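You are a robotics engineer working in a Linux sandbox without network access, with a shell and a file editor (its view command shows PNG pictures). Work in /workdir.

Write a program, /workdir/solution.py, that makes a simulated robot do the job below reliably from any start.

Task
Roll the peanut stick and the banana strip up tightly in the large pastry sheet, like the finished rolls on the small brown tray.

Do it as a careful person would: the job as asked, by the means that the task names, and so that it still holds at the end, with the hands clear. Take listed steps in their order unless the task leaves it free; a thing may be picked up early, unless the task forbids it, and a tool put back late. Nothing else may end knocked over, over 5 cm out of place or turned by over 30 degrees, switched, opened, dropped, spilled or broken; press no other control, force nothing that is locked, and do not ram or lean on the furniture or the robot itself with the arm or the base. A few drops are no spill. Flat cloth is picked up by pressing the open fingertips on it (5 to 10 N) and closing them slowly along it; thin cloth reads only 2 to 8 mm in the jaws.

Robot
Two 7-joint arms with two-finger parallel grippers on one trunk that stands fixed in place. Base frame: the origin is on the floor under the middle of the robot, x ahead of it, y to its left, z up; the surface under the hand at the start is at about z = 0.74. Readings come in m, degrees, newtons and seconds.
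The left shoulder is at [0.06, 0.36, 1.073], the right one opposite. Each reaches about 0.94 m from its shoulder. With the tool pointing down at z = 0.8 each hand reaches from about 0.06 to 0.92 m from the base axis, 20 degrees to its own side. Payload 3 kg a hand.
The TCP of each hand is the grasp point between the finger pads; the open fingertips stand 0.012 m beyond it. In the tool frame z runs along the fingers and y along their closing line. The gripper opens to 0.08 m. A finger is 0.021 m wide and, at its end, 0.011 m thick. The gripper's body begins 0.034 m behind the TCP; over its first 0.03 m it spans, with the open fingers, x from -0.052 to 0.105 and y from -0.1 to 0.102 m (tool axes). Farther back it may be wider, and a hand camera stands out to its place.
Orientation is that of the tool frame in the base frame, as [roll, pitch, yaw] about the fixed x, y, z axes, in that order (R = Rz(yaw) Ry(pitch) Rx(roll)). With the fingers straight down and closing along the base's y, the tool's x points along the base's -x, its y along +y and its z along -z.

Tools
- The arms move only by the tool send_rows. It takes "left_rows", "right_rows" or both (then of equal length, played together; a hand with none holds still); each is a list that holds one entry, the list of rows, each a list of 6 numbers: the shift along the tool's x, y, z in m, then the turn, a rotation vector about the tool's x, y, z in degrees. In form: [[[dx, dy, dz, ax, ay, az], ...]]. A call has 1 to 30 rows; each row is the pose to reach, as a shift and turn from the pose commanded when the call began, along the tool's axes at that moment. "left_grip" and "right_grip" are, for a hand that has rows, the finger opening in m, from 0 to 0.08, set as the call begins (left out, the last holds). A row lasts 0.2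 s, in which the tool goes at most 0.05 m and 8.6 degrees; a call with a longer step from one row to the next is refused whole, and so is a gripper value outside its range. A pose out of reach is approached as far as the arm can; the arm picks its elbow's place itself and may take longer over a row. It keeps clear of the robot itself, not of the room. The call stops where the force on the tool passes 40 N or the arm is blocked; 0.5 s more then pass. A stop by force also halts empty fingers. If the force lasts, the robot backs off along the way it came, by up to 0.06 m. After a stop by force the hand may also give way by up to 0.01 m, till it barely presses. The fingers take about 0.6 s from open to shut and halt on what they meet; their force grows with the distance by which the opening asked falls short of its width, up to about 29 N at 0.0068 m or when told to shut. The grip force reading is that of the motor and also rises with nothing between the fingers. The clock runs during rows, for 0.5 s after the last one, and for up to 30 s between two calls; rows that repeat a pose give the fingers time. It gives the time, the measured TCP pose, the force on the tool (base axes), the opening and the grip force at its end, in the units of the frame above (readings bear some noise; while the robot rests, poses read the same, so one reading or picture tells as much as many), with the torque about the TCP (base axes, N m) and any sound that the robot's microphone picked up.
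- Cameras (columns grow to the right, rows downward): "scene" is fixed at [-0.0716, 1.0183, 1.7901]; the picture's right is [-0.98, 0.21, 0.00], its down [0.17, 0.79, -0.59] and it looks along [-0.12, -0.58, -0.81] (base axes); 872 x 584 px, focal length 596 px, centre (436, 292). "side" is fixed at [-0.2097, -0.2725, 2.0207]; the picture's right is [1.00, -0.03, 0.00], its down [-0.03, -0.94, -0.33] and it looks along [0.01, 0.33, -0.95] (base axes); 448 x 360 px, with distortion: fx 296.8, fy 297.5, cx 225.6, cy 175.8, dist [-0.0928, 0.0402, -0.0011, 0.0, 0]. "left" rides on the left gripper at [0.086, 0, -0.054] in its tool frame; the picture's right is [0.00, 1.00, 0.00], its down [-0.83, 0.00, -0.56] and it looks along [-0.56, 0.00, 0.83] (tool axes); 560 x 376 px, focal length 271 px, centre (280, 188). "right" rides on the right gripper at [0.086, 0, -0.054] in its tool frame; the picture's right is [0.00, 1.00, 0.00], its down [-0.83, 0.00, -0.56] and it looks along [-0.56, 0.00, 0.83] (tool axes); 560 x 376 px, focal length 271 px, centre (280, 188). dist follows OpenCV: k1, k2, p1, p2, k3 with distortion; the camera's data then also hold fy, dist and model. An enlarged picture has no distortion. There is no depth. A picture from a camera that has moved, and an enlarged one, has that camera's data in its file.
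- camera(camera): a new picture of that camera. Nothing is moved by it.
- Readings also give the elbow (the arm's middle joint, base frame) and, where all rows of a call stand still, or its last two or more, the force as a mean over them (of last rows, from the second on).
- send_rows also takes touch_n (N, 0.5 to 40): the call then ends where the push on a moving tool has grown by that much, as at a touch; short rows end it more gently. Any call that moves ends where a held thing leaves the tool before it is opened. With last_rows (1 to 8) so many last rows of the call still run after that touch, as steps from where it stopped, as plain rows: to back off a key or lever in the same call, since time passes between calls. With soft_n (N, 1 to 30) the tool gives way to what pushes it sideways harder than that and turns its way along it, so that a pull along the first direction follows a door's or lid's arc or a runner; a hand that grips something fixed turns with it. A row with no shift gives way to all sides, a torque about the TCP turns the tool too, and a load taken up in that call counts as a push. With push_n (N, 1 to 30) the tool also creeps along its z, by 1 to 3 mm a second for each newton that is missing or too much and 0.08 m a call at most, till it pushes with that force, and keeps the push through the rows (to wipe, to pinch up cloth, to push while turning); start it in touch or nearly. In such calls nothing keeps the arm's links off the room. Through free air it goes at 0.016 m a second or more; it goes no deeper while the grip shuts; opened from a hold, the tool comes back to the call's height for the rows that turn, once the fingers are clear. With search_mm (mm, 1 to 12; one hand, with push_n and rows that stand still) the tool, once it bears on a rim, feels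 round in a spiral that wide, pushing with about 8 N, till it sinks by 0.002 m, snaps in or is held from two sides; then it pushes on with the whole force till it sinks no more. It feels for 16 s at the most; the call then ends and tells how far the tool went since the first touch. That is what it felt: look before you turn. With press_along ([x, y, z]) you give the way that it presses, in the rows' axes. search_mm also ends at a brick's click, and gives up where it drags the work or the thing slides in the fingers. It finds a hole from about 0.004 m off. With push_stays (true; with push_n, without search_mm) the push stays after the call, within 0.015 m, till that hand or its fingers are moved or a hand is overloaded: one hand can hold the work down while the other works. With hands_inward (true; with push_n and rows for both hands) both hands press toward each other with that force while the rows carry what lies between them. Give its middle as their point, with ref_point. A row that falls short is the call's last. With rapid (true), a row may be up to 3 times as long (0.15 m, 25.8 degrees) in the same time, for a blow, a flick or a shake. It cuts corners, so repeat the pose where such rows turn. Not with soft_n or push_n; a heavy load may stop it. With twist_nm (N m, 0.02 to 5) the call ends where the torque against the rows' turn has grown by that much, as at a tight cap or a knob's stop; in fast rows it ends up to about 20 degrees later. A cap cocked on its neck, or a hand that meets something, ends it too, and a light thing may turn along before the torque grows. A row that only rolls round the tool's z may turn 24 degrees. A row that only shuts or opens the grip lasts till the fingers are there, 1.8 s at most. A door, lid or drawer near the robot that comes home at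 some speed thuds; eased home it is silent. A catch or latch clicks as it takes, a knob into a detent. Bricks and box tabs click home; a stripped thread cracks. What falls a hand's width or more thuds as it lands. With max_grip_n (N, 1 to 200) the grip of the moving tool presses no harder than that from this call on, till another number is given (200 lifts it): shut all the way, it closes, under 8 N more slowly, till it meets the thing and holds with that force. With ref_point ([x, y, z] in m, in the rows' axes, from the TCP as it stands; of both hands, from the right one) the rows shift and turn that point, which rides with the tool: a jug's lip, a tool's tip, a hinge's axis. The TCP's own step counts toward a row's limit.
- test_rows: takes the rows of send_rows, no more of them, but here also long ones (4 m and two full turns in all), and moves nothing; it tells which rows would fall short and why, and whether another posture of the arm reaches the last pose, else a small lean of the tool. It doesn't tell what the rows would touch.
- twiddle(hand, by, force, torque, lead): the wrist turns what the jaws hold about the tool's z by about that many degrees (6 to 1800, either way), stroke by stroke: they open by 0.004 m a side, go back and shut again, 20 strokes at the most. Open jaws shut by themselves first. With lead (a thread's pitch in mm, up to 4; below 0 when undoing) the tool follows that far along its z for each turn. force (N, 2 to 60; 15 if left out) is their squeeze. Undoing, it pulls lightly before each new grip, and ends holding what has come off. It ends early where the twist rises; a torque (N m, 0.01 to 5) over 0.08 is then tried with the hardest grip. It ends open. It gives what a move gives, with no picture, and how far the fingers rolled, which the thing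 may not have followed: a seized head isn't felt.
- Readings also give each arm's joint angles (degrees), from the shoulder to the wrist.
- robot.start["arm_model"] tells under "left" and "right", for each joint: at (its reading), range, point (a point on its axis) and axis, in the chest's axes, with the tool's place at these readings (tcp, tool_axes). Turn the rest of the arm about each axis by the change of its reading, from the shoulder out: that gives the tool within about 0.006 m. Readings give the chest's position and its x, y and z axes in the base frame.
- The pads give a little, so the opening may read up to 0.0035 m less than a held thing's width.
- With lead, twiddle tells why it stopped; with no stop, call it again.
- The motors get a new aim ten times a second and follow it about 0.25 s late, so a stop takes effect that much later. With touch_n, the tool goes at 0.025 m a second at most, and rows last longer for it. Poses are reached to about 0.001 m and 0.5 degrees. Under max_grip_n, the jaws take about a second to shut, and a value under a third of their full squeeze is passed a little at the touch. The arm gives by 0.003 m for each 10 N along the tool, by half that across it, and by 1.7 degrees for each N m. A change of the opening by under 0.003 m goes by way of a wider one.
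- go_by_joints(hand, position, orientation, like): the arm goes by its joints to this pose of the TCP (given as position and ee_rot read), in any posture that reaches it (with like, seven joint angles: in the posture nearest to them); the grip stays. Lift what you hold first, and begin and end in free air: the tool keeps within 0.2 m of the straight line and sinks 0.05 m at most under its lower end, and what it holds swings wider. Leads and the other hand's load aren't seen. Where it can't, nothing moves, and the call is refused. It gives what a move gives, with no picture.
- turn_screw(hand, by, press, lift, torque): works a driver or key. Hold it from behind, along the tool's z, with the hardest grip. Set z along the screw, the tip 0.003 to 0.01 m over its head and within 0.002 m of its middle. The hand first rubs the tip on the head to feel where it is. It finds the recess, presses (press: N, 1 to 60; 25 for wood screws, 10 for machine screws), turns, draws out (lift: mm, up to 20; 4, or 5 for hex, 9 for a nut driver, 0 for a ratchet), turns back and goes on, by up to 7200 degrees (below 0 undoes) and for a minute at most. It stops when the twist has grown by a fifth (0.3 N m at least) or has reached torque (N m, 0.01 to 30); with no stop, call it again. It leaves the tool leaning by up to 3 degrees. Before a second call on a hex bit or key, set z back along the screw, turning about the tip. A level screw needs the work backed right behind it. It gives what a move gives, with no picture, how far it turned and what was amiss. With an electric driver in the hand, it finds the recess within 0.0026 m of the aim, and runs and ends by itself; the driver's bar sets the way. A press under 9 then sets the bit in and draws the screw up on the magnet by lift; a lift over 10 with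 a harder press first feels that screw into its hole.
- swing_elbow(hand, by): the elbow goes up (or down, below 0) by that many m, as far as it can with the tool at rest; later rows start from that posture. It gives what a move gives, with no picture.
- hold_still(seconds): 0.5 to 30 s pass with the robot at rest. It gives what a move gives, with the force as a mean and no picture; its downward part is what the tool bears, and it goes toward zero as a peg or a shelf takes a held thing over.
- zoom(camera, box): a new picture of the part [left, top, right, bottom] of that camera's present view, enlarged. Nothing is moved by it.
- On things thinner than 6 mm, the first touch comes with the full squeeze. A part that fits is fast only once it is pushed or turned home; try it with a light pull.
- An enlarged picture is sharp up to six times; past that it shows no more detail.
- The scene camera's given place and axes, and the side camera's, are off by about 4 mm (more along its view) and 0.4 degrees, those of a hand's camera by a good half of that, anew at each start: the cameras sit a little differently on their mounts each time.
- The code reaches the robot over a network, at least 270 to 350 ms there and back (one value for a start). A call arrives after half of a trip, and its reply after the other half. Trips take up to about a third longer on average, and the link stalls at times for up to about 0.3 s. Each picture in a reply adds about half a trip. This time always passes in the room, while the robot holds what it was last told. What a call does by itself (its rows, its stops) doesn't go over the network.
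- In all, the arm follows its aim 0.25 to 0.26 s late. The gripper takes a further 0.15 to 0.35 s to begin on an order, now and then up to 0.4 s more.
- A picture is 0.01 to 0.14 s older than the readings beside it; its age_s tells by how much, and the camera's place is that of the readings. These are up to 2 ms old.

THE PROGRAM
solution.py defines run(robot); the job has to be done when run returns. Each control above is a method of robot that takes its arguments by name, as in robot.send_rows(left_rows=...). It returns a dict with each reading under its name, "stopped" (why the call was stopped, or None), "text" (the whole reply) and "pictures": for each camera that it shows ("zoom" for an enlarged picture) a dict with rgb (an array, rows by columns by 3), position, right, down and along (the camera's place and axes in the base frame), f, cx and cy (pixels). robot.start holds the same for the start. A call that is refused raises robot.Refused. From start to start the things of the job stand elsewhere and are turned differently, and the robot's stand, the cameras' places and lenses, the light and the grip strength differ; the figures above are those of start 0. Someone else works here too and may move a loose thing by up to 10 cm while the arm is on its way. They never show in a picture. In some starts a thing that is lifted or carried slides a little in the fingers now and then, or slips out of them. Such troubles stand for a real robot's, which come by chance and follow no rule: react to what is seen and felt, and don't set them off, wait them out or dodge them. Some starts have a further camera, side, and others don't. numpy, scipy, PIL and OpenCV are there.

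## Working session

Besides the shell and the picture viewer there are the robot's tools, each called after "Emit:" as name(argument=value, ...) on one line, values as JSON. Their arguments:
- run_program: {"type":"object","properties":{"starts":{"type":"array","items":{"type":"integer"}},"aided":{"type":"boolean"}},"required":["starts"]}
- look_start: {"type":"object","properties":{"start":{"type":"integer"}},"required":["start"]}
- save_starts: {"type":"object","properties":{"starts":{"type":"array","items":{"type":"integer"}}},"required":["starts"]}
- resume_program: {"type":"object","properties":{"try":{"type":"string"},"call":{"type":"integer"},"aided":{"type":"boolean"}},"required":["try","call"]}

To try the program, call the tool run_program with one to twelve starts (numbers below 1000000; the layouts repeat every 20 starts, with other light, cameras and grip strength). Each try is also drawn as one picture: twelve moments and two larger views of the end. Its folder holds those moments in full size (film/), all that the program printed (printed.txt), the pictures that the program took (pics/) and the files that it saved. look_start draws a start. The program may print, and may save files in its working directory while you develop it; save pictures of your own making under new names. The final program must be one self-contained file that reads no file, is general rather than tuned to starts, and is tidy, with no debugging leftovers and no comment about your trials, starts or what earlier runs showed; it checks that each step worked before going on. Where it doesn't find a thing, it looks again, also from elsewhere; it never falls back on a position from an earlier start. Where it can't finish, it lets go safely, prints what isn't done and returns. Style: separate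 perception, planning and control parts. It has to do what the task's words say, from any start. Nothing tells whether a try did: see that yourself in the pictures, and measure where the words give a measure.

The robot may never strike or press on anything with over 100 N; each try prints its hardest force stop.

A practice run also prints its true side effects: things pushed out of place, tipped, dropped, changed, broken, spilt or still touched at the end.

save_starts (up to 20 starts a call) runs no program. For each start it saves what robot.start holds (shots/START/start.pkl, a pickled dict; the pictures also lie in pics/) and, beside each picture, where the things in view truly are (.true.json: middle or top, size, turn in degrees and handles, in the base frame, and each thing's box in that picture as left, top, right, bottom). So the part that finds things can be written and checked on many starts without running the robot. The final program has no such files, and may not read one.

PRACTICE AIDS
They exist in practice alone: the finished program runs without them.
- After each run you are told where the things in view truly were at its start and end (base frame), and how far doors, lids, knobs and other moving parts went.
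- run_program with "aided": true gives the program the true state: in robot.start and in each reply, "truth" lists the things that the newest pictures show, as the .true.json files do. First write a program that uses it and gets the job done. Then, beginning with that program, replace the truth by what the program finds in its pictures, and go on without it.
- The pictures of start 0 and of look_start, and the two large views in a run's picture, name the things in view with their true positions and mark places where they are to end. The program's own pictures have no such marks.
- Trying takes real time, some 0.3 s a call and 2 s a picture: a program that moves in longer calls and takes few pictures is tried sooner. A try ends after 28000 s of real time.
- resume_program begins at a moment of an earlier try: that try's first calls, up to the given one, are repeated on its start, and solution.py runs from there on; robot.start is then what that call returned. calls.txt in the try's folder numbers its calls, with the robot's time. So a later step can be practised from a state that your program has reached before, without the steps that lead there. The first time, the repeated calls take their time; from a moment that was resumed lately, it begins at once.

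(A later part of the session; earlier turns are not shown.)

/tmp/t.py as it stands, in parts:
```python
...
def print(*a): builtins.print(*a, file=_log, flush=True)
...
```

View /workdir/dev/m.png

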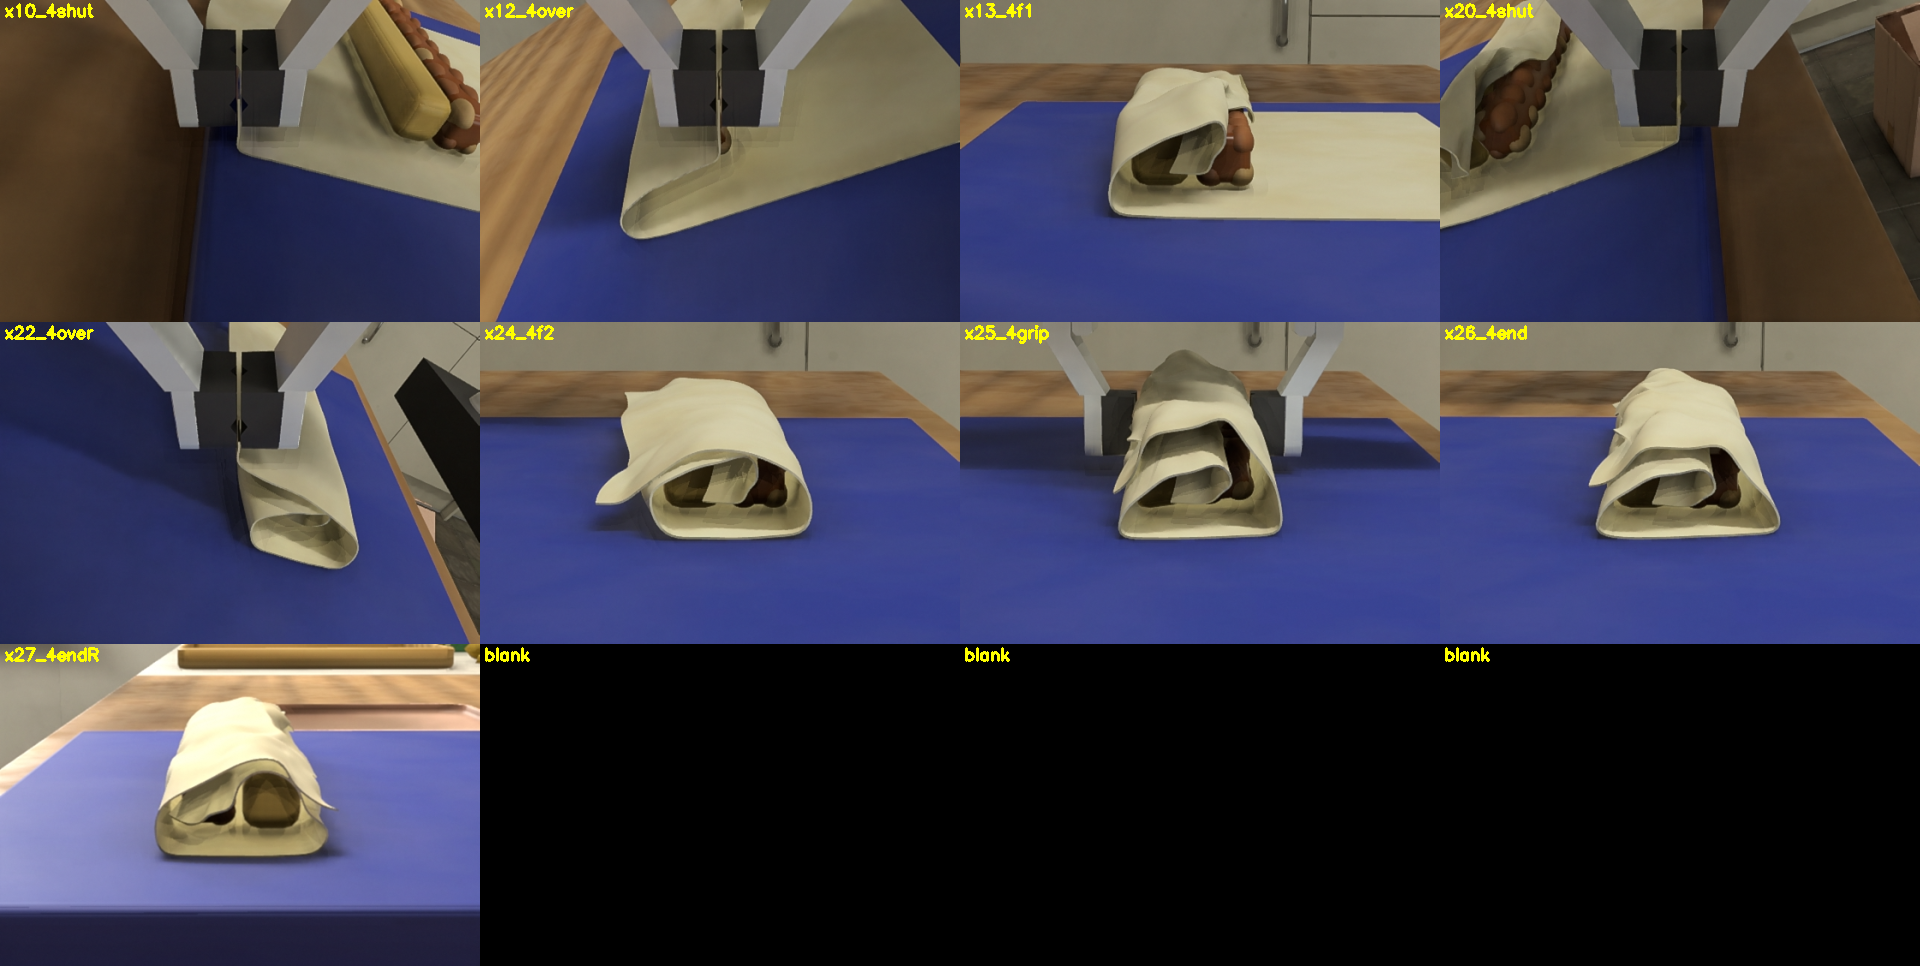

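View /workdir/start0/pics/000_right.png

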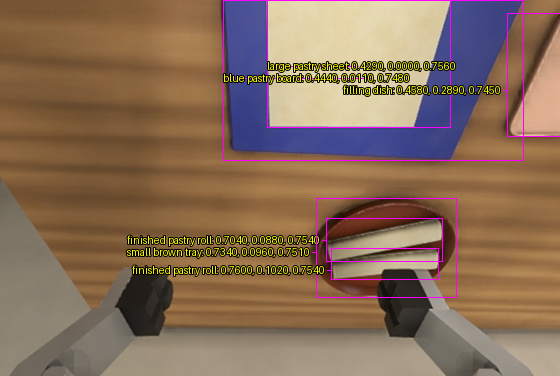

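View /workdir/start0/pics/000_scene.png

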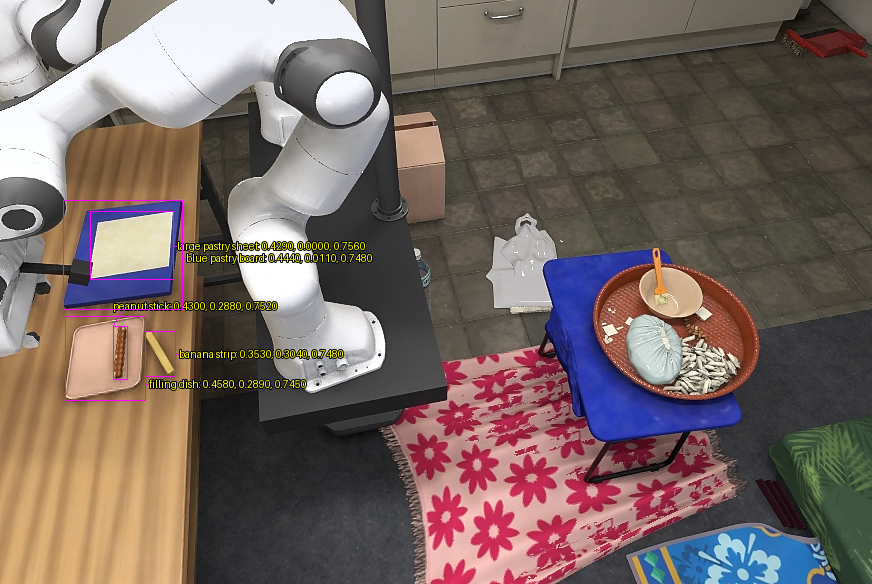

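```bash
cd /workdir; for d in runs/017_*; do echo $d; cat $d/log.txt | cut -c1-200; done; ls runs/015_start88/pics | head -5; cat runs/015_start88/pics/$(ls runs/015_start88/pics | grep json | head -1)
```

```text
runs/017_start10
start gap 0.29 elbows [0.16 0.35 1.38] [ 0.25 -0.28  1.33] [] [  5.   4.  -1. 119.   0.  57.   3.] [21. 24.  4. 96. -2. 60. 25.]
ready gap 0.184 elbows [0.22 0.29 1.35] [ 0.21 -0.32  1.36] [] [ 17.  18.  15. 129.  -8.  34. -48.] [  6.  14.  15. 135.  -7.  31. -67.]
swing gap 0.245 elbows [0.3  0.43 1.29] [ 0.21 -0.32  1.36] [] [-34.  41.  66. 126. -53.  50. -19.] [  6.  14.  15. 135.  -7.  32. -66.]
swing gap 0.311 elbows [0.3  0.43 1.29] [ 0.26 -0.47  1.3 ] [] [-34.  41.  66. 126. -53.  49. -19.] [-48.  38.  69. 131. -53.  47. -36.]
mid gap 0.24 elbows [0.34 0.38 1.24] [ 0.32 -0.44  1.25] [] [-18.  50.  55. 117. -60.  47. -12.] [-31.  47.  56. 125. -62.  44. -26.]
far gap 0.196 elbows [0.36 0.37 1.2 ] [ 0.35 -0.42  1.21] [] [-14.  58.  52.  98. -56.  54. -24.] [-25.  56.  53. 106. -58.  51. -37.]
far tilt gap 0.148 elbows [0.37 0.36 1.16] [ 0.37 -0.4   1.18] [] [-12.  66.  56.  84. -45.  71. -36.] [-20.  62.  55.  90. -45.  70. -48.]
over gap 0.345 elbows [0.31 0.34 1.28] [ 0.3  -0.4   1.29] [] [-10.  40.  46. 121. -89.  38.  16.] [-24.  37.  47. 129. -97.  28.   7.]
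near gap 0.276 elbows [0.32 0.37 1.27] [ 0.29 -0.43  1.3 ] [] [-18.  44.  57. 130. -62.  41.  -2.] [-35.  37.  58. 141. -63.  34. -19.]
near tilt gap 0.373 elbows [0.28 0.33 1.31] [ 0.26 -0.39  1.33] [] [ -7.  34.  50. 136. -88.  37.  28.] [ -25.   27.   50.  147. -103.   25.   23.]
over2 gap 0.161 elbows [0.36 0.39 1.19] [ 0.34 -0.42  1.23] [] [-19.  60.  59. 102. -36.  69. -32.] [-26.  52.  57. 108. -35.  69. -46.]
far gap 0.189 elbows [0.36 0.36 1.2 ] [ 0.35 -0.4   1.23] [] [-13.  57.  50.  99. -54.  52. -25.] [-21.  52.  49. 106. -53.  48. -38.]
runs/017_start11
start gap 0.412 elbows [0.04 0.35 1.4 ] [ 0.12 -0.32  1.39] [] [-19. -19.   2. 141.   1.  57. -18.] [ 30.  -2.   6. 127.   0.  55.  36.]
ready gap 0.206 elbows [0.11 0.31 1.39] [ 0.11 -0.32  1.39] [] [ 18.  -3.  20. 159.   3.  23. -54.] [ 34.  -3.   4. 159.   0.  24. -52.]
swing gap 0.139 elbows [-0.02  0.17  1.33] [ 0.11 -0.32  1.39] [] [-43. -35.  91. 154.  59.  42. -93.] [ 34.  -3.   4. 159.   0.  24. -52.]
swing gap 0.22 elbows [-0.02  0.17  1.33] [ 0.22 -0.48  1.33] [] [-43. -35.  91. 154.  59.  42. -93.] [120. -35. -91. 154. -59.  43. -10.]
mid gap 0.274 elbows [0.22 0.29 1.35] [ 0.29 -0.41  1.3 ] [] [  9.  18.  29. 150. -31.  16. -23.] [ 149.  -39. -116.  145.  -70.   37.    2.]
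far gap 0.231 elbows [0.26 0.31 1.32] [ 0.32 -0.42  1.26] [] [  4.  26.  28. 136. -29.  24. -34.] [ 150.  -47. -120.  131.  -66.   44.  -10.]
far tilt gap 0.171 elbows [0.28 0.33 1.31] [ 0.34 -0.44  1.23] [] [ -4.  31.  36. 125. -16.  43. -48.] [ 149.  -54. -117.  122.  -49.   57.  -26.]
over gap 0.382 elbows [0.18 0.27 1.36] [ 0.28 -0.4   1.31] [] [ 35.  14.   2. 146. -92.  16.  37.] [ 149.  -36. -112.  148. -102.   45.   31.]
near gap 0.313 elbows [0.18 0.28 1.37] [ 0.3  -0.43  1.28] [] [ 20.  12.  27. 160. -30.  10. -15.] [ 145.  -44. -108.  154.  -81.   42.   18.]
near tilt gap 0.39 elbows [0.14 0.26 1.37] [ 0.26 -0.36  1.33] [] [ 54.   9.  -2. 158. -90.  16.  51.] [ 157.  -31. -108.  159. -100.   43.   47.]
over2 gap 0.166 elbows [0.23 0.3  1.34] [ 0.33 -0.47  1.21] [] [  3.  21.  34. 138.   5.  45. -57.] [ 142.  -59. -108.  134.  -48.   61.  -19.]
far gap 0.218 elbows [0.24 0.28 1.33] [ 0.33 -0.44  1.24] [] [ 16.  24.  18. 136. -20.  22. -40.] [ 148.  -51. -116.  131.  -70.   48.   -9.]
runs/017_start26
start gap 0.313 elbows [0.05 0.35 1.4 ] [ 0.05 -0.35  1.4 ] [] [ 10. -16.   9. 139.   3.  56.  17.] [  8. -16.   9. 139.   3.  57.  15.]
ready gap 0.174 elbows [0.25 0.25 1.31] [ 0.17 -0.34  1.38] [] [ 21.  29.  20. 113. -14.  41. -49.] [ 10.   4.   1. 148.  -0.  27. -70.]
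swing gap 0.235 elbows [0.36 0.39 1.2 ] [ 0.17 -0.34  1.38] [] [-21.  62.  72. 108. -66.  66. -20.] [ 10.   4.   1. 148.  -0.  27. -70.]
swing gap 0.33 elbows [0.36 0.39 1.2 ] [ 0.2  -0.58  1.27] [] [-21.  62.  72. 108. -66.  66. -20.] [-76.  49.  83. 143. -66.  54. -26.]
mid gap 0.254 elbows [0.38 0.34 1.15] [ 0.27 -0.55  1.24] [] [-10.  69.  65. 100. -71.  64. -17.] [-58.  53.  68. 137. -75.  50. -16.]
far gap 0.204 elbows [0.38 0.29 1.12] [ 0.3  -0.54  1.2 ] [] [ -1.  76.  63.  76. -68.  69. -31.] [-50.  60.  64. 119. -71.  55. -27.]
far tilt gap 0.15 elbows [0.36 0.23 1.08] [ 0.32 -0.52  1.18] [] [ 10.  82.  65.  50. -56.  87. -44.] [-46.  64.  66. 107. -56.  70. -38.]
over gap 0.332 elbows [0.36 0.33 1.2 ] [ 0.26 -0.52  1.28] [] [ -7.  59.  58. 107. -95.  52.   4.] [ -56.   43.   65.  141. -108.   41.   13.]
ERR right [2.6 2.7 3.7] t: 16.6 left_position: [0.4321, -0.0755, 0.7969] left_ee_rot: [179.8, 0.1, 82.0] left_force: [0.5, 0.3, 0.5] left_torque: [-0.05, -0.02, -0.06] left_grip_width: 0.0801 left_gri
near gap 0.288 elbows [0.37 0.36 1.19] [ 0.25 -0.54  1.27] [] [-13.  63.  66. 116. -73.  58.  -6.] [-62.  46.  71. 150. -78.  44.  -7.]
ERR right [-2.2 -2.8 -3.3] t: 18.1 left_position: [0.409, -0.0721, 0.7966] left_ee_rot: [159.8, 0.3, 81.8] left_force: [0.3, 0.6, -0.8] left_torque: [0.02, 0.0, -0.02] left_grip_width: 0.0801 left_gri
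near tilt gap 0.37 elbows [0.35 0.34 1.23] [ 0.24 -0.51  1.3 ] [] [-10.  53.  62. 126. -96.  52.  18.] [ -60.   38.   70.  158. -112.   41.   27.]
over2 gap 0.175 elbows [0.38 0.3  1.12] [ 0.3  -0.54  1.21] [] [ -2.  75.  66.  79. -47.  84. -34.] [-52.  58.  68. 122. -46.  70. -36.]
far gap 0.198 elbows [0.37 0.29 1.12] [ 0.3  -0.52  1.22] [] [  0.  73.  60.  76. -64.  67. -31.] [-48.  55.  61. 120. -67.  51. -28.]
runs/017_start30
start gap 0.379 elbows [0.07 0.36 1.4 ] [ 0.23 -0.31  1.35] [] [  1. -14.   2. 136.   0.  58.   2.] [ 14.  19.   5. 104.  -2.  57.  20.]
ready gap 0.184 elbows [0.22 0.29 1.35] [ 0.21 -0.33  1.36] [] [ 17.  18.  14. 129.  -8.  34. -49.] [  5.  14.  17. 135.  -8.  31. -66.]
swing gap 0.261 elbows [0.32 0.47 1.24] [ 0.21 -0.33  1.36] [] [-40.  55.  75. 124. -66.  61. -13.] [  5.  14.  17. 135.  -8.  31. -66.]
swing gap 0.341 elbows [0.32 0.47 1.24] [ 0.28 -0.53  1.24] [] [-40.  55.  75. 124. -66.  61. -13.] [-54.  56.  78. 130. -68.  60. -28.]
mid gap 0.258 elbows [0.36 0.42 1.19] [ 0.33 -0.49  1.2 ] [] [-26.  62.  65. 115. -72.  58.  -8.] [-40.  61.  67. 124. -75.  57. -21.]
far gap 0.213 elbows [0.37 0.4  1.16] [ 0.36 -0.46  1.17] [] [-21.  68.  63.  97. -68.  62. -20.] [-32.  67.  65. 104. -71.  62. -32.]
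far tilt gap 0.168 elbows [0.38 0.38 1.13] [ 0.37 -0.42  1.14] [] [-17.  74.  66.  83. -56.  77. -32.] [-26.  71.  66.  89. -57.  77. -43.]
over gap 0.34 elbows [0.34 0.39 1.24] [ 0.32 -0.48  1.24] [] [-22.  51.  60. 122. -97.  50.  15.] [ -40.   52.   63.  130. -105.   44.    4.]
near gap 0.296 elbows [0.34 0.42 1.22] [ 0.31 -0.5   1.24] [] [-27.  57.  66. 128. -74.  53.   3.] [-46.  54.  69. 139. -78.  51. -12.]
near tilt gap 0.367 elbows [0.33 0.38 1.26] [ 0.29 -0.48  1.27] [] [-21.  47.  64. 136. -96.  51.  28.] [ -45.   46.   68.  148. -107.   44.   16.]
over2 gap 0.191 elbows [0.37 0.41 1.15] [ 0.35 -0.46  1.18] [] [-24.  70.  68. 100. -47.  75. -26.] [-34.  64.  67. 107. -47.  77. -39.]
far gap 0.209 elbows [0.37 0.39 1.17] [ 0.36 -0.45  1.19] [] [-19.  66.  61.  98. -66.  61. -21.] [-30.  62.  61. 105. -67.  58. -33.]
runs/017_start31
start gap 0.401 elbows [-0.01  0.33  1.39] [ 0.1  -0.31  1.39] [] [-21. -29.   2. 151.   1.  58. -20.] [ -4.  -4.  39. 126.   3.  57.  33.]
ready gap 0.197 elbows [0.11 0.31 1.39] [ 0.1  -0.31  1.4 ] [] [ 19.  -3.  20. 159.   2.  23. -53.] [  6.  -4.  34. 159.   5.  24. -55.]
swing gap 0.135 elbows [0.01 0.2  1.36] [ 0.11 -0.31  1.39] [] [-43. -27.  91. 155.  51.  36. -87.] [  6.  -3.  34. 159.   5.  24. -55.]
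swing gap 0.178 elbows [0.01 0.2  1.36] [ 0.16 -0.37  1.39] [] [-43. -27.  91. 155.  51.  35. -87.] [112. -11. -79. 158. -24.  26. -34.]
mid gap 0.256 elbows [0.22 0.3  1.35] [ 0.26 -0.35  1.33] [] [  7.  18.  31. 149. -33.  18. -22.] [ 164.  -27. -130.  147.  -54.   26.   -7.]
far gap 0.229 elbows [0.26 0.31 1.33] [ 0.31 -0.41  1.27] [] [  2.  26.  30. 135. -31.  25. -32.] [ 153.  -43. -123.  132.  -62.   41.  -13.]
far tilt gap 0.168 elbows [0.29 0.33 1.3 ] [ 0.33 -0.43  1.24] [] [ -6.  32.  38. 126. -17.  43. -46.] [ 151.  -51. -118.  123.  -47.   55.  -27.]
over gap 0.384 elbows [0.19 0.28 1.36] [ 0.27 -0.39  1.32] [] [ 32.  14.   6. 146. -92.  16.  37.] [ 150.  -34. -114.  148. -102.   42.   32.]
near gap 0.315 elbows [0.18 0.28 1.37] [ 0.29 -0.42  1.29] [] [ 18.  12.  28. 160. -32.  11. -13.] [ 146.  -42. -109.  154.  -79.   40.   17.]
near tilt gap 0.389 elbows [0.14 0.26 1.37] [ 0.26 -0.36  1.33] [] [ 50.   9.   2. 158. -90.  16.  50.] [ 158.  -30. -109.  159.  -99.   42.   47.]
over2 gap 0.165 elbows [0.24 0.31 1.34] [ 0.33 -0.47  1.22] [] [  0.  22.  37. 138.   2.  45. -55.] [ 142.  -58. -109.  134.  -48.   61.  -19.]
far gap 0.223 elbows [0.25 0.29 1.33] [ 0.33 -0.44  1.25] [] [ 12.  24.  20. 136. -21.  22. -39.] [ 148.  -51. -117.  131.  -70.   47.   -9.]
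000_left.json
000_left.png
000_right.json
000_right.png
000_scene.json
{"position": [0.4233, 0.2504, 1.05], "right": [0.0001, 1.0, 0.0025], "down": [0.8265, -0.0014, 0.5631], "along": [0.5631, 0.002, -0.8265], "f": 271.3, "cx": 280.0, "cy": 188.0, "age_s": 0.036}
```

```bash
cd /workdir; cat > dev/t3.py <<'E'
import pickle,json,glob,numpy as np
for s in range(20):
    st=pickle.load(open(f'shots/{s}/start.pkl','rb'))
    T={}
    for f in glob.glob(f'shots/{s}/pics/*.true.json'):
        j=json.load(open(f)); j=j['things'] if isinstance(j,dict) else j
        for t in j: T[t['name']]=t
    def d(n):
        t=T.get(n)
        return None if t is None else (np.round(t.get('centre',t.get('top')),3).tolist(),round(t['yaw']))
    print(s,'L',st['left_position'],'R',st['right_position'],'chest',st['chest position'])
    print('   bd',d('blue pastry board'),T['blue pastry board']['size'],'pn',d('peanut stick'),'bn',d('banana strip'),'dish',d('filling dish'))
print(T.keys()); print(st.keys()); print(st['arm_model']['left'])
E
python3 dev/t3.py
```

```text
0 L [0.3961, 0.4239, 1.0803] R [0.4795, -0.0739, 1.0089] chest [-0.0, -0.0001, 1.0728]
   bd ([0.444, 0.011, 0.748], -93) [0.28, 0.22, 0.016] pn ([0.43, 0.288, 0.752], -89) bn ([0.353, 0.304, 0.748], -64) dish ([0.458, 0.289, 0.745], -89)
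1 L [0.5338, 0.1784, 1.0077] R [0.5159, -0.2818, 1.0521] chest [-0.0001, -0.0, 1.0728]
   bd ([0.47, -0.147, 0.748], -96) [0.28, 0.22, 0.016] pn ([0.457, 0.11, 0.752], -90) bn ([0.57, 0.19, 0.748], -95) dish ([0.485, 0.11, 0.745], -90)
2 L [0.4684, 0.2407, 0.9978] R [0.5096, -0.2173, 1.0531] chest [-0.0, -0.0001, 1.073]
   bd ([0.467, -0.097, 0.748], -83) [0.28, 0.22, 0.016] pn ([0.345, 0.157, 0.748], -78) bn ([0.49, 0.205, 0.752], 173) dish ([0.485, 0.16, 0.745], -90)
3 L [0.4765, 0.2864, 0.9981] R [0.4795, -0.0733, 1.0468] chest [-0.0001, 0.0, 1.0733]
   bd ([0.475, -0.047, 0.748], -89) [0.28, 0.22, 0.016] pn ([0.496, 0.233, 0.752], -83) bn ([0.423, 0.189, 0.748], 125) dish ([0.523, 0.236, 0.745], -83)
4 L [0.486, 0.3503, 1.0484] R [0.4077, -0.0483, 1.08] chest [0.0, -0.0001, 1.0728]
   bd ([0.441, 0.01, 0.748], -86) [0.28, 0.22, 0.016] pn ([0.372, 0.329, 0.748], 77) bn ([0.479, 0.203, 0.752], -179) dish ([0.485, 0.26, 0.745], -90)
5 L [0.4514, 0.3361, 1.0121] R [0.6609, -0.12, 0.9889] chest [-0.0, -0.0001, 1.0732]
   bd ([0.461, 0.012, 0.748], -86) [0.28, 0.22, 0.016] pn ([0.452, 0.282, 0.752], -82) bn ([0.507, 0.29, 0.752], -82) dish ([0.48, 0.286, 0.745], -82)
6 L [0.5365, 0.1564, 1.0447] R [0.5979, -0.3431, 1.0739] chest [0.0001, 0.0001, 1.073]
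   bd ([0.512, -0.154, 0.748], -98) [0.28, 0.22, 0.016] pn ([0.402, 0.085, 0.748], -73) bn ([0.563, 0.11, 0.752], -90) dish ([0.535, 0.11, 0.745], -90)
7 L [0.5896, 0.3508, 1.0335] R [0.5541, -0.1424, 1.0347] chest [-0.0001, 0.0001, 1.073]
   bd ([0.509, -0.038, 0.748], -87) [0.28, 0.22, 0.016] pn ([0.622, 0.189, 0.748], -94) bn ([0.483, 0.232, 0.752], 100) dish ([0.51, 0.225, 0.745], -79)
8 L [0.5248, 0.3773, 1.0093] R [0.6353, -0.2267, 1.0669] chest [-0.0, 0.0002, 1.073]
   bd ([0.49, -0.032, 0.748], -90) [0.28, 0.22, 0.016] pn ([0.513, 0.202, 0.752], -89) bn ([0.421, 0.197, 0.748], -103) dish ([0.536, 0.212, 0.745], -89)
9 L [0.359, 0.4288, 1.0964] R [0.6101, 0.0485, 1.0836] chest [0.0001, 0.0001, 1.0729]
   bd ([0.362, -0.003, 0.748], -91) [0.28, 0.22, 0.016] pn ([0.259, 0.286, 0.748], 156) bn ([0.385, 0.3, 0.752], 147) dish ([0.387, 0.291, 0.745], -84)
10 L [0.6168, 0.3275, 1.0352] R [0.6662, -0.0888, 1.002] chest [-0.0001, -0.0001, 1.073]
   bd ([0.526, -0.041, 0.748], -86) [0.28, 0.22, 0.016] pn ([0.4, 0.232, 0.748], -69) bn ([0.694, 0.234, 0.748], 42) dish ([0.535, 0.21, 0.745], -90)
11 L [0.4734, 0.4863, 1.0546] R [0.4821, -0.0555, 1.0334] chest [-0.0001, -0.0002, 1.073]
   bd ([0.363, 0.007, 0.748], -90) [0.28, 0.22, 0.016] pn ([0.268, 0.223, 0.748], -97) bn ([0.525, 0.34, 0.748], -92) dish ([0.385, 0.26, 0.745], -90)
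12 L [0.4815, 0.4849, 0.9874] R [0.5517, 0.0243, 1.0308] chest [0.0003, -0.0, 1.073]
   bd ([0.345, 0.007, 0.748], -92) [0.28, 0.22, 0.016] pn ([0.328, 0.275, 0.752], -88) bn ([0.413, 0.26, 0.752], -90) dish ([0.385, 0.26, 0.745], -90)
13 L [0.4068, 0.4085, 1.0913] R [0.6058, 0.0355, 1.0351] chest [-0.0001, -0.0002, 1.0728]
   bd ([0.39, 0.053, 0.748], -84) [0.28, 0.22, 0.016] pn ([0.552, 0.379, 0.748], 101) bn ([0.465, 0.29, 0.752], -105) dish ([0.435, 0.31, 0.745], -90)
14 L [0.4539, 0.3701, 1.0642] R [0.5589, -0.1259, 1.0202] chest [-0.0, 0.0001, 1.0729]
   bd ([0.5, -0.045, 0.748], -93) [0.28, 0.22, 0.016] pn ([0.505, 0.243, 0.752], -73) bn ([0.558, 0.259, 0.752], -73) dish ([0.532, 0.251, 0.745], -73)
15 L [0.4488, 0.3006, 1.0335] R [0.6351, -0.1883, 1.0737] chest [0.0, 0.0001, 1.0729]
   bd ([0.483, -0.054, 0.748], -88) [0.28, 0.22, 0.016] pn ([0.417, 0.29, 0.748], 62) bn ([0.563, 0.21, 0.752], -90) dish ([0.535, 0.21, 0.745], -90)
16 L [0.5063, 0.244, 1.0599] R [0.6516, -0.1793, 1.0884] chest [-0.0001, 0.0002, 1.073]
   bd ([0.496, -0.098, 0.748], -98) [0.28, 0.22, 0.016] pn ([0.558, 0.154, 0.752], 61) bn ([0.671, 0.187, 0.748], 102) dish ([0.535, 0.16, 0.745], -90)
17 L [0.5374, 0.208, 1.0392] R [0.5137, -0.1486, 1.0704] chest [-0.0001, -0.0001, 1.073]
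   bd ([0.447, -0.106, 0.748], -89) [0.28, 0.22, 0.016] pn ([0.45, 0.173, 0.752], -104) bn ([0.528, 0.141, 0.752], -104) dish ([0.477, 0.167, 0.745], -104)
18 L [0.5684, 0.3447, 0.9914] R [0.482, -0.2254, 1.0871] chest [0.0001, -0.0, 1.0728]
   bd ([0.511, -0.104, 0.748], -80) [0.28, 0.22, 0.016] pn ([0.517, 0.149, 0.752], 88) bn ([0.563, 0.16, 0.752], -90) dish ([0.535, 0.16, 0.745], -90)
19 L [0.5905, 0.3208, 1.0354] R [0.5968, -0.1091, 1.0131] chest [0.0, 0.0001, 1.073]
   bd ([0.473, -0.039, 0.748], -90) [0.28, 0.22, 0.016] pn ([0.407, 0.268, 0.748], -74) bn ([0.563, 0.21, 0.752], -90) dish ([0.535, 0.21, 0.745], -90)
dict_keys(['large pastry sheet', 'peanut stick', 'banana strip', 'blue pastry board', 'finished pastry roll', 'filling dish', 'small brown tray'])
dict_keys(['stopped', 'text', 't', 'left_position', 'left_ee_rot', 'left_force', 'left_torque', 'left_grip_width', 'left_grip_force', 'left_joint angles', 'left_elbow', 'right_position', 'right_ee_rot', 'right_force', 'right_torque', 'right_grip_width', 'right_grip_force', 'right_joint angles', 'right_elbow', 'chest position', 'chest axes', 'pictures', 'arm_model'])
{'at': [3.74, -0.49, 0.5, 124.63, 0.0, 55.85, 4.24], 'range': [[-164.0, 164.0], [-99.0, 99.0], [-164.0, 164.0], [6.0, 174.0], [-164.0, 164.0], [-33.0, 179.0], [-209.0, 119.0]], 'point': [[0.06, 0.36, 0.0], [0.06, 0.36, 0.0], [0.0573, 0.3602, 0.316], [0.1396, 0.3541, 0.3167], [0.5027, 0.3272, 0.1695], [0.5027, 0.3272, 0.1695], [0.5905, 0.3207, 0.0625]], 'axis': [[0.0, 0.0, -1.0], [0.0653, 0.9979, 0.0], [0.0086, -0.0006, -1.0], [0.0739, 0.9973, 0.0001], [-0.8254, 0.0611, 0.5612], [0.0739, 0.9973, 0.0], [-0.0001, 0.0, 1.0]], 'slides': [False, False, False, False, False, False, False], 'tcp': [0.5905, 0.3207, -0.0375], 'tool_axes': [[-1.0, 0.0, -0.0001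], [0.0, 1.0, 0.0], [0.0001, 0.0, -1.0]]}
```

```bash
cd /workdir; cat > dev/core.py <<'E'
import cv2
import numpy as np
from scipy.optimize import least_squares
from scipy.spatial.transform import Rotation

HANDS = {'left': 1, 'right': -1}
TABLE = 0.74
FINGERTIP = 0.012
ELBOWS_OUT = [-35, 60, 68, 120, -72, 58, -15]


def turn(axis, degrees):
    return Rotation.from_euler(axis, degrees, degrees=True).as_matrix()


def pointing_down(yaw):
    return turn('z', yaw) @ np.diag([-1.0, 1.0, -1.0])


class Board:
    def __init__(self, x, y, top, yaw, depth, width):
        self.origin, self.yaw, self.axes = np.array([x, y, top]), yaw, turn('z', yaw)
        self.depth, self.width = depth, width

    def to_base(self, points):
        return self.origin + np.asarray(points, float) @ self.axes.T

    def from_base(self, points):
        return (np.asarray(points, float) - self.origin) @ self.axes

    def tip(self, hand, u, v, z, tilt=0.0):
        axes = self.axes @ turn('y', tilt) @ pointing_down(-90 * HANDS[hand])
        return self.to_base([u, v, z]) - FINGERTIP * axes[:, 2], axes


class Arms:
    def __init__(self, robot):
        self.robot, self.state = robot, robot.start
        self.aim = {hand: self.pose(hand) for hand in HANDS}

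    def pose(self, hand):
        turned = Rotation.from_euler('xyz', self.state[hand + '_ee_rot'], degrees=True)
        return np.array(self.state[hand + '_position'], float), turned.as_matrix()

    def opening(self, hand):
        return self.state[hand + '_grip_width']

    def resync(self, hands):
        for hand in hands:
            self.aim[hand] = self.pose(hand)

    def rows_through(self, goals, step, swing):
        paths = {hand: [] for hand in goals}
        last = {hand: self.aim[hand] for hand in goals}
        for poses in zip(*goals.values()):
            legs = {hand: (p - last[hand][0], Rotation.from_matrix(last[hand][1].T @ axes).as_rotvec())
                    for hand, (p, axes) in zip(goals, poses)}
            count = max(max(np.linalg.norm(shift) / step, np.degrees(np.linalg.norm(spin)) / swing)
                        for shift, spin in legs.values())
            count = max(1, int(np.ceil(count)))
            for hand, (shift, spin) in legs.items():
                p, axes = last[hand]
                paths[hand] += [(p + shift * i / count, axes @ Rotation.from_rotvec(spin * i / count).as_matrix())
                                for i in range(1, count + 1)]
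                last[hand] = paths[hand][-1]
        return paths

    def move(self, goals, grip=None, step=0.045, swing=8.0, hold=0, **options):
        paths = {hand: path + path[-1:] * hold for hand, path in self.rows_through(goals, step, swing).items()}
        pressing = 'push_n' in options
        for first in range(0, len(next(iter(paths.values()))), 30):
            call = dict(options)
            for hand, path in paths.items():
                p0, axes0 = self.aim[hand]
                rows = [np.r_[axes0.T @ (p - p0), Rotation.from_matrix(axes0.T @ axes).as_rotvec(degrees=True)]
                        for p, axes in path[first:first + 30]]
                call[hand + '_rows'] = [np.array(rows).tolist()]
                if grip is not None:
                    call[hand + '_grip'] = float(grip)
            self.state = self.robot.send_rows(**call)
            if self.state['stopped']:
                log('STOP', self.state['stopped'])
                self.resync(paths)
                return False
            for hand, path in paths.items():
                self.aim[hand] = path[first:first + 30][-1]
        astray = [hand for hand in paths if np.linalg.norm(self.pose(hand)[0] - self.aim[hand][0]) > 0.004]
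        if astray and not pressing: log('ASTRAY', [(h, np.round(1000*(self.pose(h)[0] - self.aim[h][0]),1)) for h in astray], self.state['text'][-200:])
        self.resync(paths if pressing else astray)
        return pressing or not astray

    def stay(self, hands, grip=None, hold=0, **options):
        return self.move({hand: [self.aim[hand]] for hand in hands}, grip, hold=hold, **options)

    def settle_elbow(self, hand, pose):
        angles = Rotation.from_matrix(pose[1]).as_euler('xyz', degrees=True)
        try:
            self.state = self.robot.go_by_joints(hand=hand, position=pose[0].tolist(), orientation=angles.tolist(),
                                                 like=ELBOWS_OUT)
            self.resync([hand])
        except self.robot.Refused as e:
            log('REFUSED', e)
            self.move({hand: [pose]})
E
cat > dev/dbg.py <<'E'

import os, pickle
START = int(os.getcwd().split('start')[-1].split('_')[0]) if '_start' in os.getcwd() else 0
_log = open('log.txt', 'a') if '_start' in os.getcwd() else None
def log(*a): print(*a, file=_log, flush=True)
def thing(truth, name):
    if isinstance(truth, dict): truth = truth['things']
    return [t for t in truth if t['name'] == name][0]
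def fk(model,q):
    R=np.eye(3); t=np.zeros(3); pts=[]; axs=[]
    for p,a,q0,qi in zip(model['point'],model['axis'],model['at'],q):
        p=R@np.array(p)+t; a=R@np.array(a); pts.append(p); axs.append(a)
        Q=Rotation.from_rotvec(a/np.linalg.norm(a)*np.radians(qi-q0)).as_matrix(); R=Q@R; t=Q@(t-p)+p
    return np.array(pts),np.array(axs)
def gap(arms):
    out=[]
    for h,k in HANDS.items():
        P,A=fk(arms.robot.start['arm_model'][h],arms.state[h+'_joint angles']); out.append(P[5]-k*0.09*A[5])
    return round(float(np.linalg.norm(out[0]-out[1])),3)
TRUTH={}; COUNT=[0]
def keep(reply, hand, tag):
    for t in reply.get('truth', []): TRUTH[t['name']]=t
    COUNT[0]+=1
    pickle.dump(dict(pic=reply['pictures'][hand],hand=hand,tag=tag,truth=dict(TRUTH),seen=[t['name'] for t in reply.get('truth', [])],state={k:v for k,v in reply.items() if k not in('pictures','truth')}),open(f'v{COUNT[0]:02d}_{tag}_{hand}.pkl','wb'))
E
cat > dev/c1.py <<'E'

def run(robot):
    A=Arms(robot)
    for t in robot.start['truth']: TRUTH[t['name']]=t
    def st(tag): log(f"[{A.state['t']:.0f}]",tag,'gap',gap(A),np.round(A.state['left_elbow'],2),np.round(A.state['right_elbow'],2),np.round(A.state['left_joint angles']),np.round(A.state['right_joint angles']))
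    def shots(tag,hands=HANDS):
        for h in hands: keep(robot.camera(camera=h),h,tag)
    A.settle_elbow('left',(np.array([0.47,0.36,1.05]),pointing_down(-90)))
    A.settle_elbow('right',(np.array([0.47,-0.25,1.05]),pointing_down(90))); st('search'); shots('search')
    bd=TRUTH['blue pastry board']; B=Board(*bd['centre'][:2],0.756,bd['yaw']+90,0.22,0.28)
    A.move({h:[(B.to_base([-0.03,k*0.15,0.22]),pointing_down(B.yaw-20*k))] for h,k in HANDS.items()}); st('cal'); shots('cal')
    A.move({h:[B.tip(h,0.07,k*0.11,0.10)] for h,k in HANDS.items()}); st('survey'); shots('survey')
    A.move({h:[B.tip(h,0.11,k*0.068,0.04,15)] for h,k in HANDS.items()}); st('far tilt')
    A.move({h:[B.tip(h,-0.11,k*0.068,0.04,-20)] for h,k in HANDS.items()}); st('near tilt')
    A.move({h:[B.tip(h,0.02,k*0.068,0.04,25)] for h,k in HANDS.items()}); st('over2')
    A.move({'right':[B.tip('right',-0.02,-0.27,0.12)],'left':[B.tip('left',0.0,0.36,0.25)]}); st('sticks'); shots('sticks',['left'])
    for n in ('peanut stick','banana strip'):
        t=TRUTH[n]; y=(t['yaw']+180)%180-180
        A.move({'left':[(np.array(t['centre'])+[0,0,0.08],pointing_down(y))]},grip=0.03); st(n); shots(n[:6],['left'])
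    A.move({'left':[B.tip('left',0.03,0.0,0.08)]}); st('put'); shots('put',['left'])
    A.move({h:[B.tip(h,0.07,k*0.11,0.10)] for h,k in HANDS.items()}); st('survey')
    A.move({h:[B.tip(h,0.11,k*0.068,0.04,15)] for h,k in HANDS.items()}); st('far tilt')
E
cat dev/core.py dev/dbg.py dev/c1.py > solution.py; python3 -c "import solution"
```

```text
(no output)
```

Emit:
run_program(starts=[0,1,2,3,4,5,6,7,8,9], aided=true)

```text
start 0: the program ran to its end; ended at 38 s after 23 calls; force stops 0; side effects: none; picture: runs/018_start0/film.png
truly, at the start (base frame, m): large pastry sheet middle [0.429, 0.0, 0.756]; peanut stick middle [0.43, 0.288, 0.752], turned -89.0 degrees; banana strip middle [0.353, 0.304, 0.748], turned -64.0 degrees; blue pastry board middle [0.444, 0.011, 0.748], turned -93.0 degrees; filling dish middle [0.458, 0.289, 0.745], turned -89.0 degrees; finished pastry roll middle [0.704, 0.088, 0.754], turned -73.0 degrees; small brown tray middle [0.734, 0.096, 0.751], turned -76.0 degrees; finished pastry roll middle [0.76, 0.102, 0.754], turned -80.0 degrees
truly, at the end (base frame, m): large pastry sheet middle [0.429, 0.0, 0.756]; peanut stick middle [0.43, 0.288, 0.752], turned -89.0 degrees; banana strip middle [0.353, 0.304, 0.748], turned -64.0 degrees; blue pastry board middle [0.444, 0.011, 0.748], turned -93.0 degrees; finished pastry roll middle [0.704, 0.088, 0.754], turned -73.0 degrees; small brown tray middle [0.734, 0.096, 0.751], turned -76.0 degrees; finished pastry roll middle [0.76, 0.102, 0.754], turned -80.0 degrees; filling dish middle [0.458, 0.289, 0.745], turned -89.0 degrees

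start 1: the program ran to its end; ended at 42 s after 23 calls; force stops 0; side effects: none; picture: runs/018_start1/film.png
truly, at the start (base frame, m): large pastry sheet middle [0.429, -0.15, 0.756]; peanut stick middle [0.457, 0.11, 0.752], turned -90.0 degrees; banana strip middle [0.57, 0.19, 0.748], turned -95.0 degrees; filling dish middle [0.485, 0.11, 0.745], turned -90.0 degrees; blue pastry board middle [0.47, -0.147, 0.748], turned -96.0 degrees; finished pastry roll middle [0.716, -0.062, 0.754], turned -91.0 degrees; small brown tray middle [0.746, -0.064, 0.751], turned -94.0 degrees; finished pastry roll middle [0.774, -0.066, 0.754], turned -98.0 degrees
truly, at the end (base frame, m): large pastry sheet middle [0.429, -0.15, 0.756]; peanut stick middle [0.457, 0.11, 0.752], turned -90.0 degrees; banana strip middle [0.57, 0.19, 0.748], turned -95.0 degrees; finished pastry roll middle [0.716, -0.062, 0.754], turned -91.0 degrees; blue pastry board middle [0.47, -0.147, 0.748], turned -96.0 degrees; small brown tray middle [0.746, -0.064, 0.751], turned -94.0 degrees; finished pastry roll middle [0.774, -0.066, 0.754], turned -98.0 degrees; filling dish middle [0.485, 0.11, 0.745], turned -90.0 degrees

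start 2: the program ran to its end; ended at 39 s after 23 calls; force stops 0; side effects: none; picture: runs/018_start2/film.png
truly, at the start (base frame, m): large pastry sheet middle [0.429, -0.1, 0.756]; peanut stick middle [0.345, 0.157, 0.748], turned -78.0 degrees; banana strip middle [0.49, 0.205, 0.752], turned 173.0 degrees; filling dish middle [0.485, 0.16, 0.745], turned -90.0 degrees; blue pastry board middle [0.467, -0.097, 0.748], turned -83.0 degrees; finished pastry roll middle [0.716, -0.013, 0.754], turned -100.0 degrees; small brown tray middle [0.746, -0.02, 0.751], turned -103.0 degrees; finished pastry roll middle [0.773, -0.026, 0.754], turned -107.0 degrees
truly, at the end (base frame, m): large pastry sheet middle [0.429, -0.1, 0.756]; peanut stick middle [0.345, 0.157, 0.748], turned -78.0 degrees; banana strip middle [0.49, 0.205, 0.752], turned 173.0 degrees; blue pastry board middle [0.467, -0.097, 0.748], turned -83.0 degrees; finished pastry roll middle [0.716, -0.013, 0.754], turned -100.0 degrees; small brown tray middle [0.746, -0.02, 0.751], turned -103.0 degrees; filling dish middle [0.485, 0.16, 0.745], turned -90.0 degrees; finished pastry roll middle [0.773, -0.026, 0.754], turned -107.0 degrees

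start 3: the program ran to its end; ended at 38 s after 23 calls; force stops 0; side effects: none; picture: runs/018_start3/film.png
truly, at the start (base frame, m): large pastry sheet middle [0.479, -0.05, 0.756]; peanut stick middle [0.496, 0.233, 0.752], turned -83.0 degrees; banana strip middle [0.423, 0.189, 0.748], turned 125.0 degrees; filling dish middle [0.523, 0.236, 0.745], turned -83.0 degrees; blue pastry board middle [0.475, -0.047, 0.748], turned -89.0 degrees; finished pastry roll middle [0.755, 0.013, 0.754], turned -77.0 degrees; small brown tray middle [0.785, 0.018, 0.751], turned -80.0 degrees
truly, at the end (base frame, m): large pastry sheet middle [0.479, -0.05, 0.756]; peanut stick middle [0.496, 0.233, 0.752], turned -83.0 degrees; banana strip middle [0.423, 0.189, 0.748], turned 125.0 degrees; blue pastry board middle [0.475, -0.047, 0.748], turned -89.0 degrees; finished pastry roll middle [0.755, 0.013, 0.754], turned -77.0 degrees; small brown tray middle [0.785, 0.018, 0.751], turned -80.0 degrees; filling dish middle [0.523, 0.236, 0.745], turned -83.0 degrees; finished pastry roll middle [0.813, 0.023, 0.754], turned -84.0 degrees

start 4: the program ran to its end; ended at 39 s after 23 calls; force stops 0; side effects: none; picture: runs/018_start4/film.png
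truly, at the start (base frame, m): large pastry sheet middle [0.429, 0.0, 0.756]; peanut stick middle [0.372, 0.329, 0.748], turned 77.0 degrees; banana strip middle [0.479, 0.203, 0.752], turned -179.0 degrees; filling dish middle [0.485, 0.26, 0.745], turned -90.0 degrees; blue pastry board middle [0.441, 0.01, 0.748], turned -86.0 degrees; finished pastry roll middle [0.71, -0.017, 0.754], turned -61.0 degrees
truly, at the end (base frame, m): large pastry sheet middle [0.429, 0.0, 0.756]; peanut stick middle [0.372, 0.329, 0.748], turned 77.0 degrees; banana strip middle [0.479, 0.203, 0.752], turned -179.0 degrees; blue pastry board middle [0.441, 0.01, 0.748], turned -86.0 degrees; finished pastry roll middle [0.71, -0.017, 0.754], turned -61.0 degrees; small brown tray middle [0.738, -0.004, 0.751], turned -64.0 degrees; filling dish middle [0.485, 0.26, 0.745], turned -90.0 degrees; finished pastry roll middle [0.762, 0.008, 0.754], turned -68.0 degrees

start 5: the program ran to its end; ended at 39 s after 23 calls; force stops 0; side effects: none; picture: runs/018_start5/film.png
truly, at the start (base frame, m): large pastry sheet middle [0.429, 0.0, 0.756]; peanut stick middle [0.452, 0.282, 0.752], turned -82.0 degrees; banana strip middle [0.507, 0.29, 0.752], turned -82.0 degrees; finished pastry roll middle [0.716, -0.002, 0.754], turned -68.0 degrees; filling dish middle [0.48, 0.286, 0.745], turned -82.0 degrees; small brown tray middle [0.745, 0.008, 0.751], turned -71.0 degrees; finished pastry roll middle [0.771, 0.017, 0.754], turned -75.0 degrees; blue pastry board middle [0.461, 0.012, 0.748], turned -86.0 degrees
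truly, at the end (base frame, m): large pastry sheet middle [0.429, 0.0, 0.756]; peanut stick middle [0.452, 0.282, 0.752], turned -82.0 degrees; banana strip middle [0.507, 0.29, 0.752], turned -82.0 degrees; blue pastry board middle [0.461, 0.012, 0.748], turned -86.0 degrees; finished pastry roll middle [0.716, -0.002, 0.754], turned -68.0 degrees; small brown tray middle [0.745, 0.008, 0.751], turned -71.0 degrees; finished pastry roll middle [0.771, 0.017, 0.754], turned -75.0 degrees; filling dish middle [0.48, 0.286, 0.745], turned -82.0 degrees

start 6: the program ran to its end; ended at 41 s after 23 calls; force stops 0; side effects: none; picture: runs/018_start6/film.png
truly, at the start (base frame, m): large pastry sheet middle [0.479, -0.15, 0.756]; peanut stick middle [0.402, 0.085, 0.748], turned -73.0 degrees; banana strip middle [0.563, 0.11, 0.752], turned -90.0 degrees; filling dish middle [0.535, 0.11, 0.745], turned -90.0 degrees; finished pastry roll middle [0.751, 0.022, 0.754], turned -81.0 degrees; blue pastry board middle [0.512, -0.154, 0.748], turned -98.0 degrees; small brown tray middle [0.781, 0.025, 0.751], turned -84.0 degrees; finished pastry roll middle [0.808, 0.028, 0.754], turned -88.0 degrees
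truly, at the end (base frame, m): large pastry sheet middle [0.479, -0.15, 0.756]; peanut stick middle [0.402, 0.085, 0.748], turned -73.0 degrees; banana strip middle [0.563, 0.11, 0.752], turned -90.0 degrees; blue pastry board middle [0.512, -0.154, 0.748], turned -98.0 degrees; finished pastry roll middle [0.751, 0.022, 0.754], turned -81.0 degrees; small brown tray middle [0.781, 0.025, 0.751], turned -84.0 degrees; finished pastry roll middle [0.808, 0.028, 0.754], turned -88.0 degrees; filling dish middle [0.535, 0.11, 0.745], turned -90.0 degrees; peanut roll pack middle [0.703, -0.5, 0.514], turned -88.0 degrees; peanut brittle pack middle [0.785, -0.5, 0.514], turned -91.0 degrees; snack tray middle [0.785, -0.5, 0.506], turned -90.0 degrees

start 7: the program ran to its end; ended at 41 s after 23 calls; force stops 0; side effects: none; picture: runs/018_start7/film.png
truly, at the start (base frame, m): large pastry sheet middle [0.479, -0.05, 0.756]; peanut stick middle [0.622, 0.189, 0.748], turned -94.0 degrees; banana strip middle [0.483, 0.232, 0.752], turned 100.0 degrees; blue pastry board middle [0.509, -0.038, 0.748], turned -87.0 degrees; filling dish middle [0.51, 0.225, 0.745], turned -79.0 degrees; finished pastry roll middle [0.747, 0.014, 0.754], turned -80.0 degrees; small brown tray middle [0.777, 0.018, 0.751], turned -83.0 degrees; finished pastry roll middle [0.804, 0.022, 0.754], turned -87.0 degrees
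truly, at the end (base frame, m): large pastry sheet middle [0.479, -0.05, 0.756]; peanut stick middle [0.622, 0.189, 0.748], turned -94.0 degrees; banana strip middle [0.483, 0.232, 0.752], turned 100.0 degrees; finished pastry roll middle [0.747, 0.014, 0.754], turned -80.0 degrees; blue pastry board middle [0.509, -0.038, 0.748], turned -87.0 degrees; small brown tray middle [0.777, 0.018, 0.751], turned -83.0 degrees; finished pastry roll middle [0.804, 0.022, 0.754], turned -87.0 degrees; filling dish middle [0.51, 0.225, 0.745], turned -79.0 degrees

start 8: the program ran to its end; ended at 36 s after 23 calls; force stops 0; side effects: none; picture: runs/018_start8/film.png
truly, at the start (base frame, m): large pastry sheet middle [0.479, -0.05, 0.756]; peanut stick middle [0.513, 0.202, 0.752], turned -89.0 degrees; banana strip middle [0.421, 0.197, 0.748], turned -103.0 degrees; filling dish middle [0.536, 0.212, 0.745], turned -89.0 degrees; blue pastry board middle [0.49, -0.032, 0.748], turned -90.0 degrees; finished pastry roll middle [0.757, 0.069, 0.754], turned -54.0 degrees
truly, at the end (base frame, m): large pastry sheet middle [0.479, -0.05, 0.756]; peanut stick middle [0.513, 0.202, 0.752], turned -89.0 degrees; banana strip middle [0.421, 0.197, 0.748], turned -103.0 degrees; blue pastry board middle [0.49, -0.032, 0.748], turned -90.0 degrees; finished pastry roll middle [0.757, 0.069, 0.754], turned -54.0 degrees; small brown tray middle [0.782, 0.086, 0.751], turned -57.0 degrees; filling dish middle [0.536, 0.212, 0.745], turned -89.0 degrees; finished pastry roll middle [0.805, 0.101, 0.754], turned -61.0 degrees; peanut roll pack middle [0.703, -0.4, 0.514], turned -88.0 degrees

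start 9: the program ran to its end; ended at 45 s after 23 calls; force stops 0; side effects: none; picture: runs/018_start9/film.png
truly, at the start (base frame, m): large pastry sheet middle [0.329, 0.0, 0.756]; peanut stick middle [0.259, 0.286, 0.748], turned 156.0 degrees; banana strip middle [0.385, 0.3, 0.752], turned 147.0 degrees; finished pastry roll middle [0.61, 0.082, 0.754], turned -80.0 degrees; finished pastry roll middle [0.668, 0.09, 0.754], turned -87.0 degrees; small brown tray middle [0.641, 0.086, 0.751], turned -83.0 degrees; filling dish middle [0.387, 0.291, 0.745], turned -84.0 degrees; blue pastry board middle [0.362, -0.003, 0.748], turned -91.0 degrees
truly, at the end (base frame, m): large pastry sheet middle [0.329, 0.0, 0.756]; peanut stick middle [0.259, 0.286, 0.748], turned 156.0 degrees; banana strip middle [0.385, 0.3, 0.752], turned 147.0 degrees; blue pastry board middle [0.362, -0.003, 0.748], turned -91.0 degrees; finished pastry roll middle [0.61, 0.082, 0.754], turned -80.0 degrees; small brown tray middle [0.641, 0.086, 0.751], turned -83.0 degrees; finished pastry roll middle [0.668, 0.09, 0.754], turned -87.0 degrees; filling dish middle [0.387, 0.291, 0.745], turned -84.0 degrees
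```

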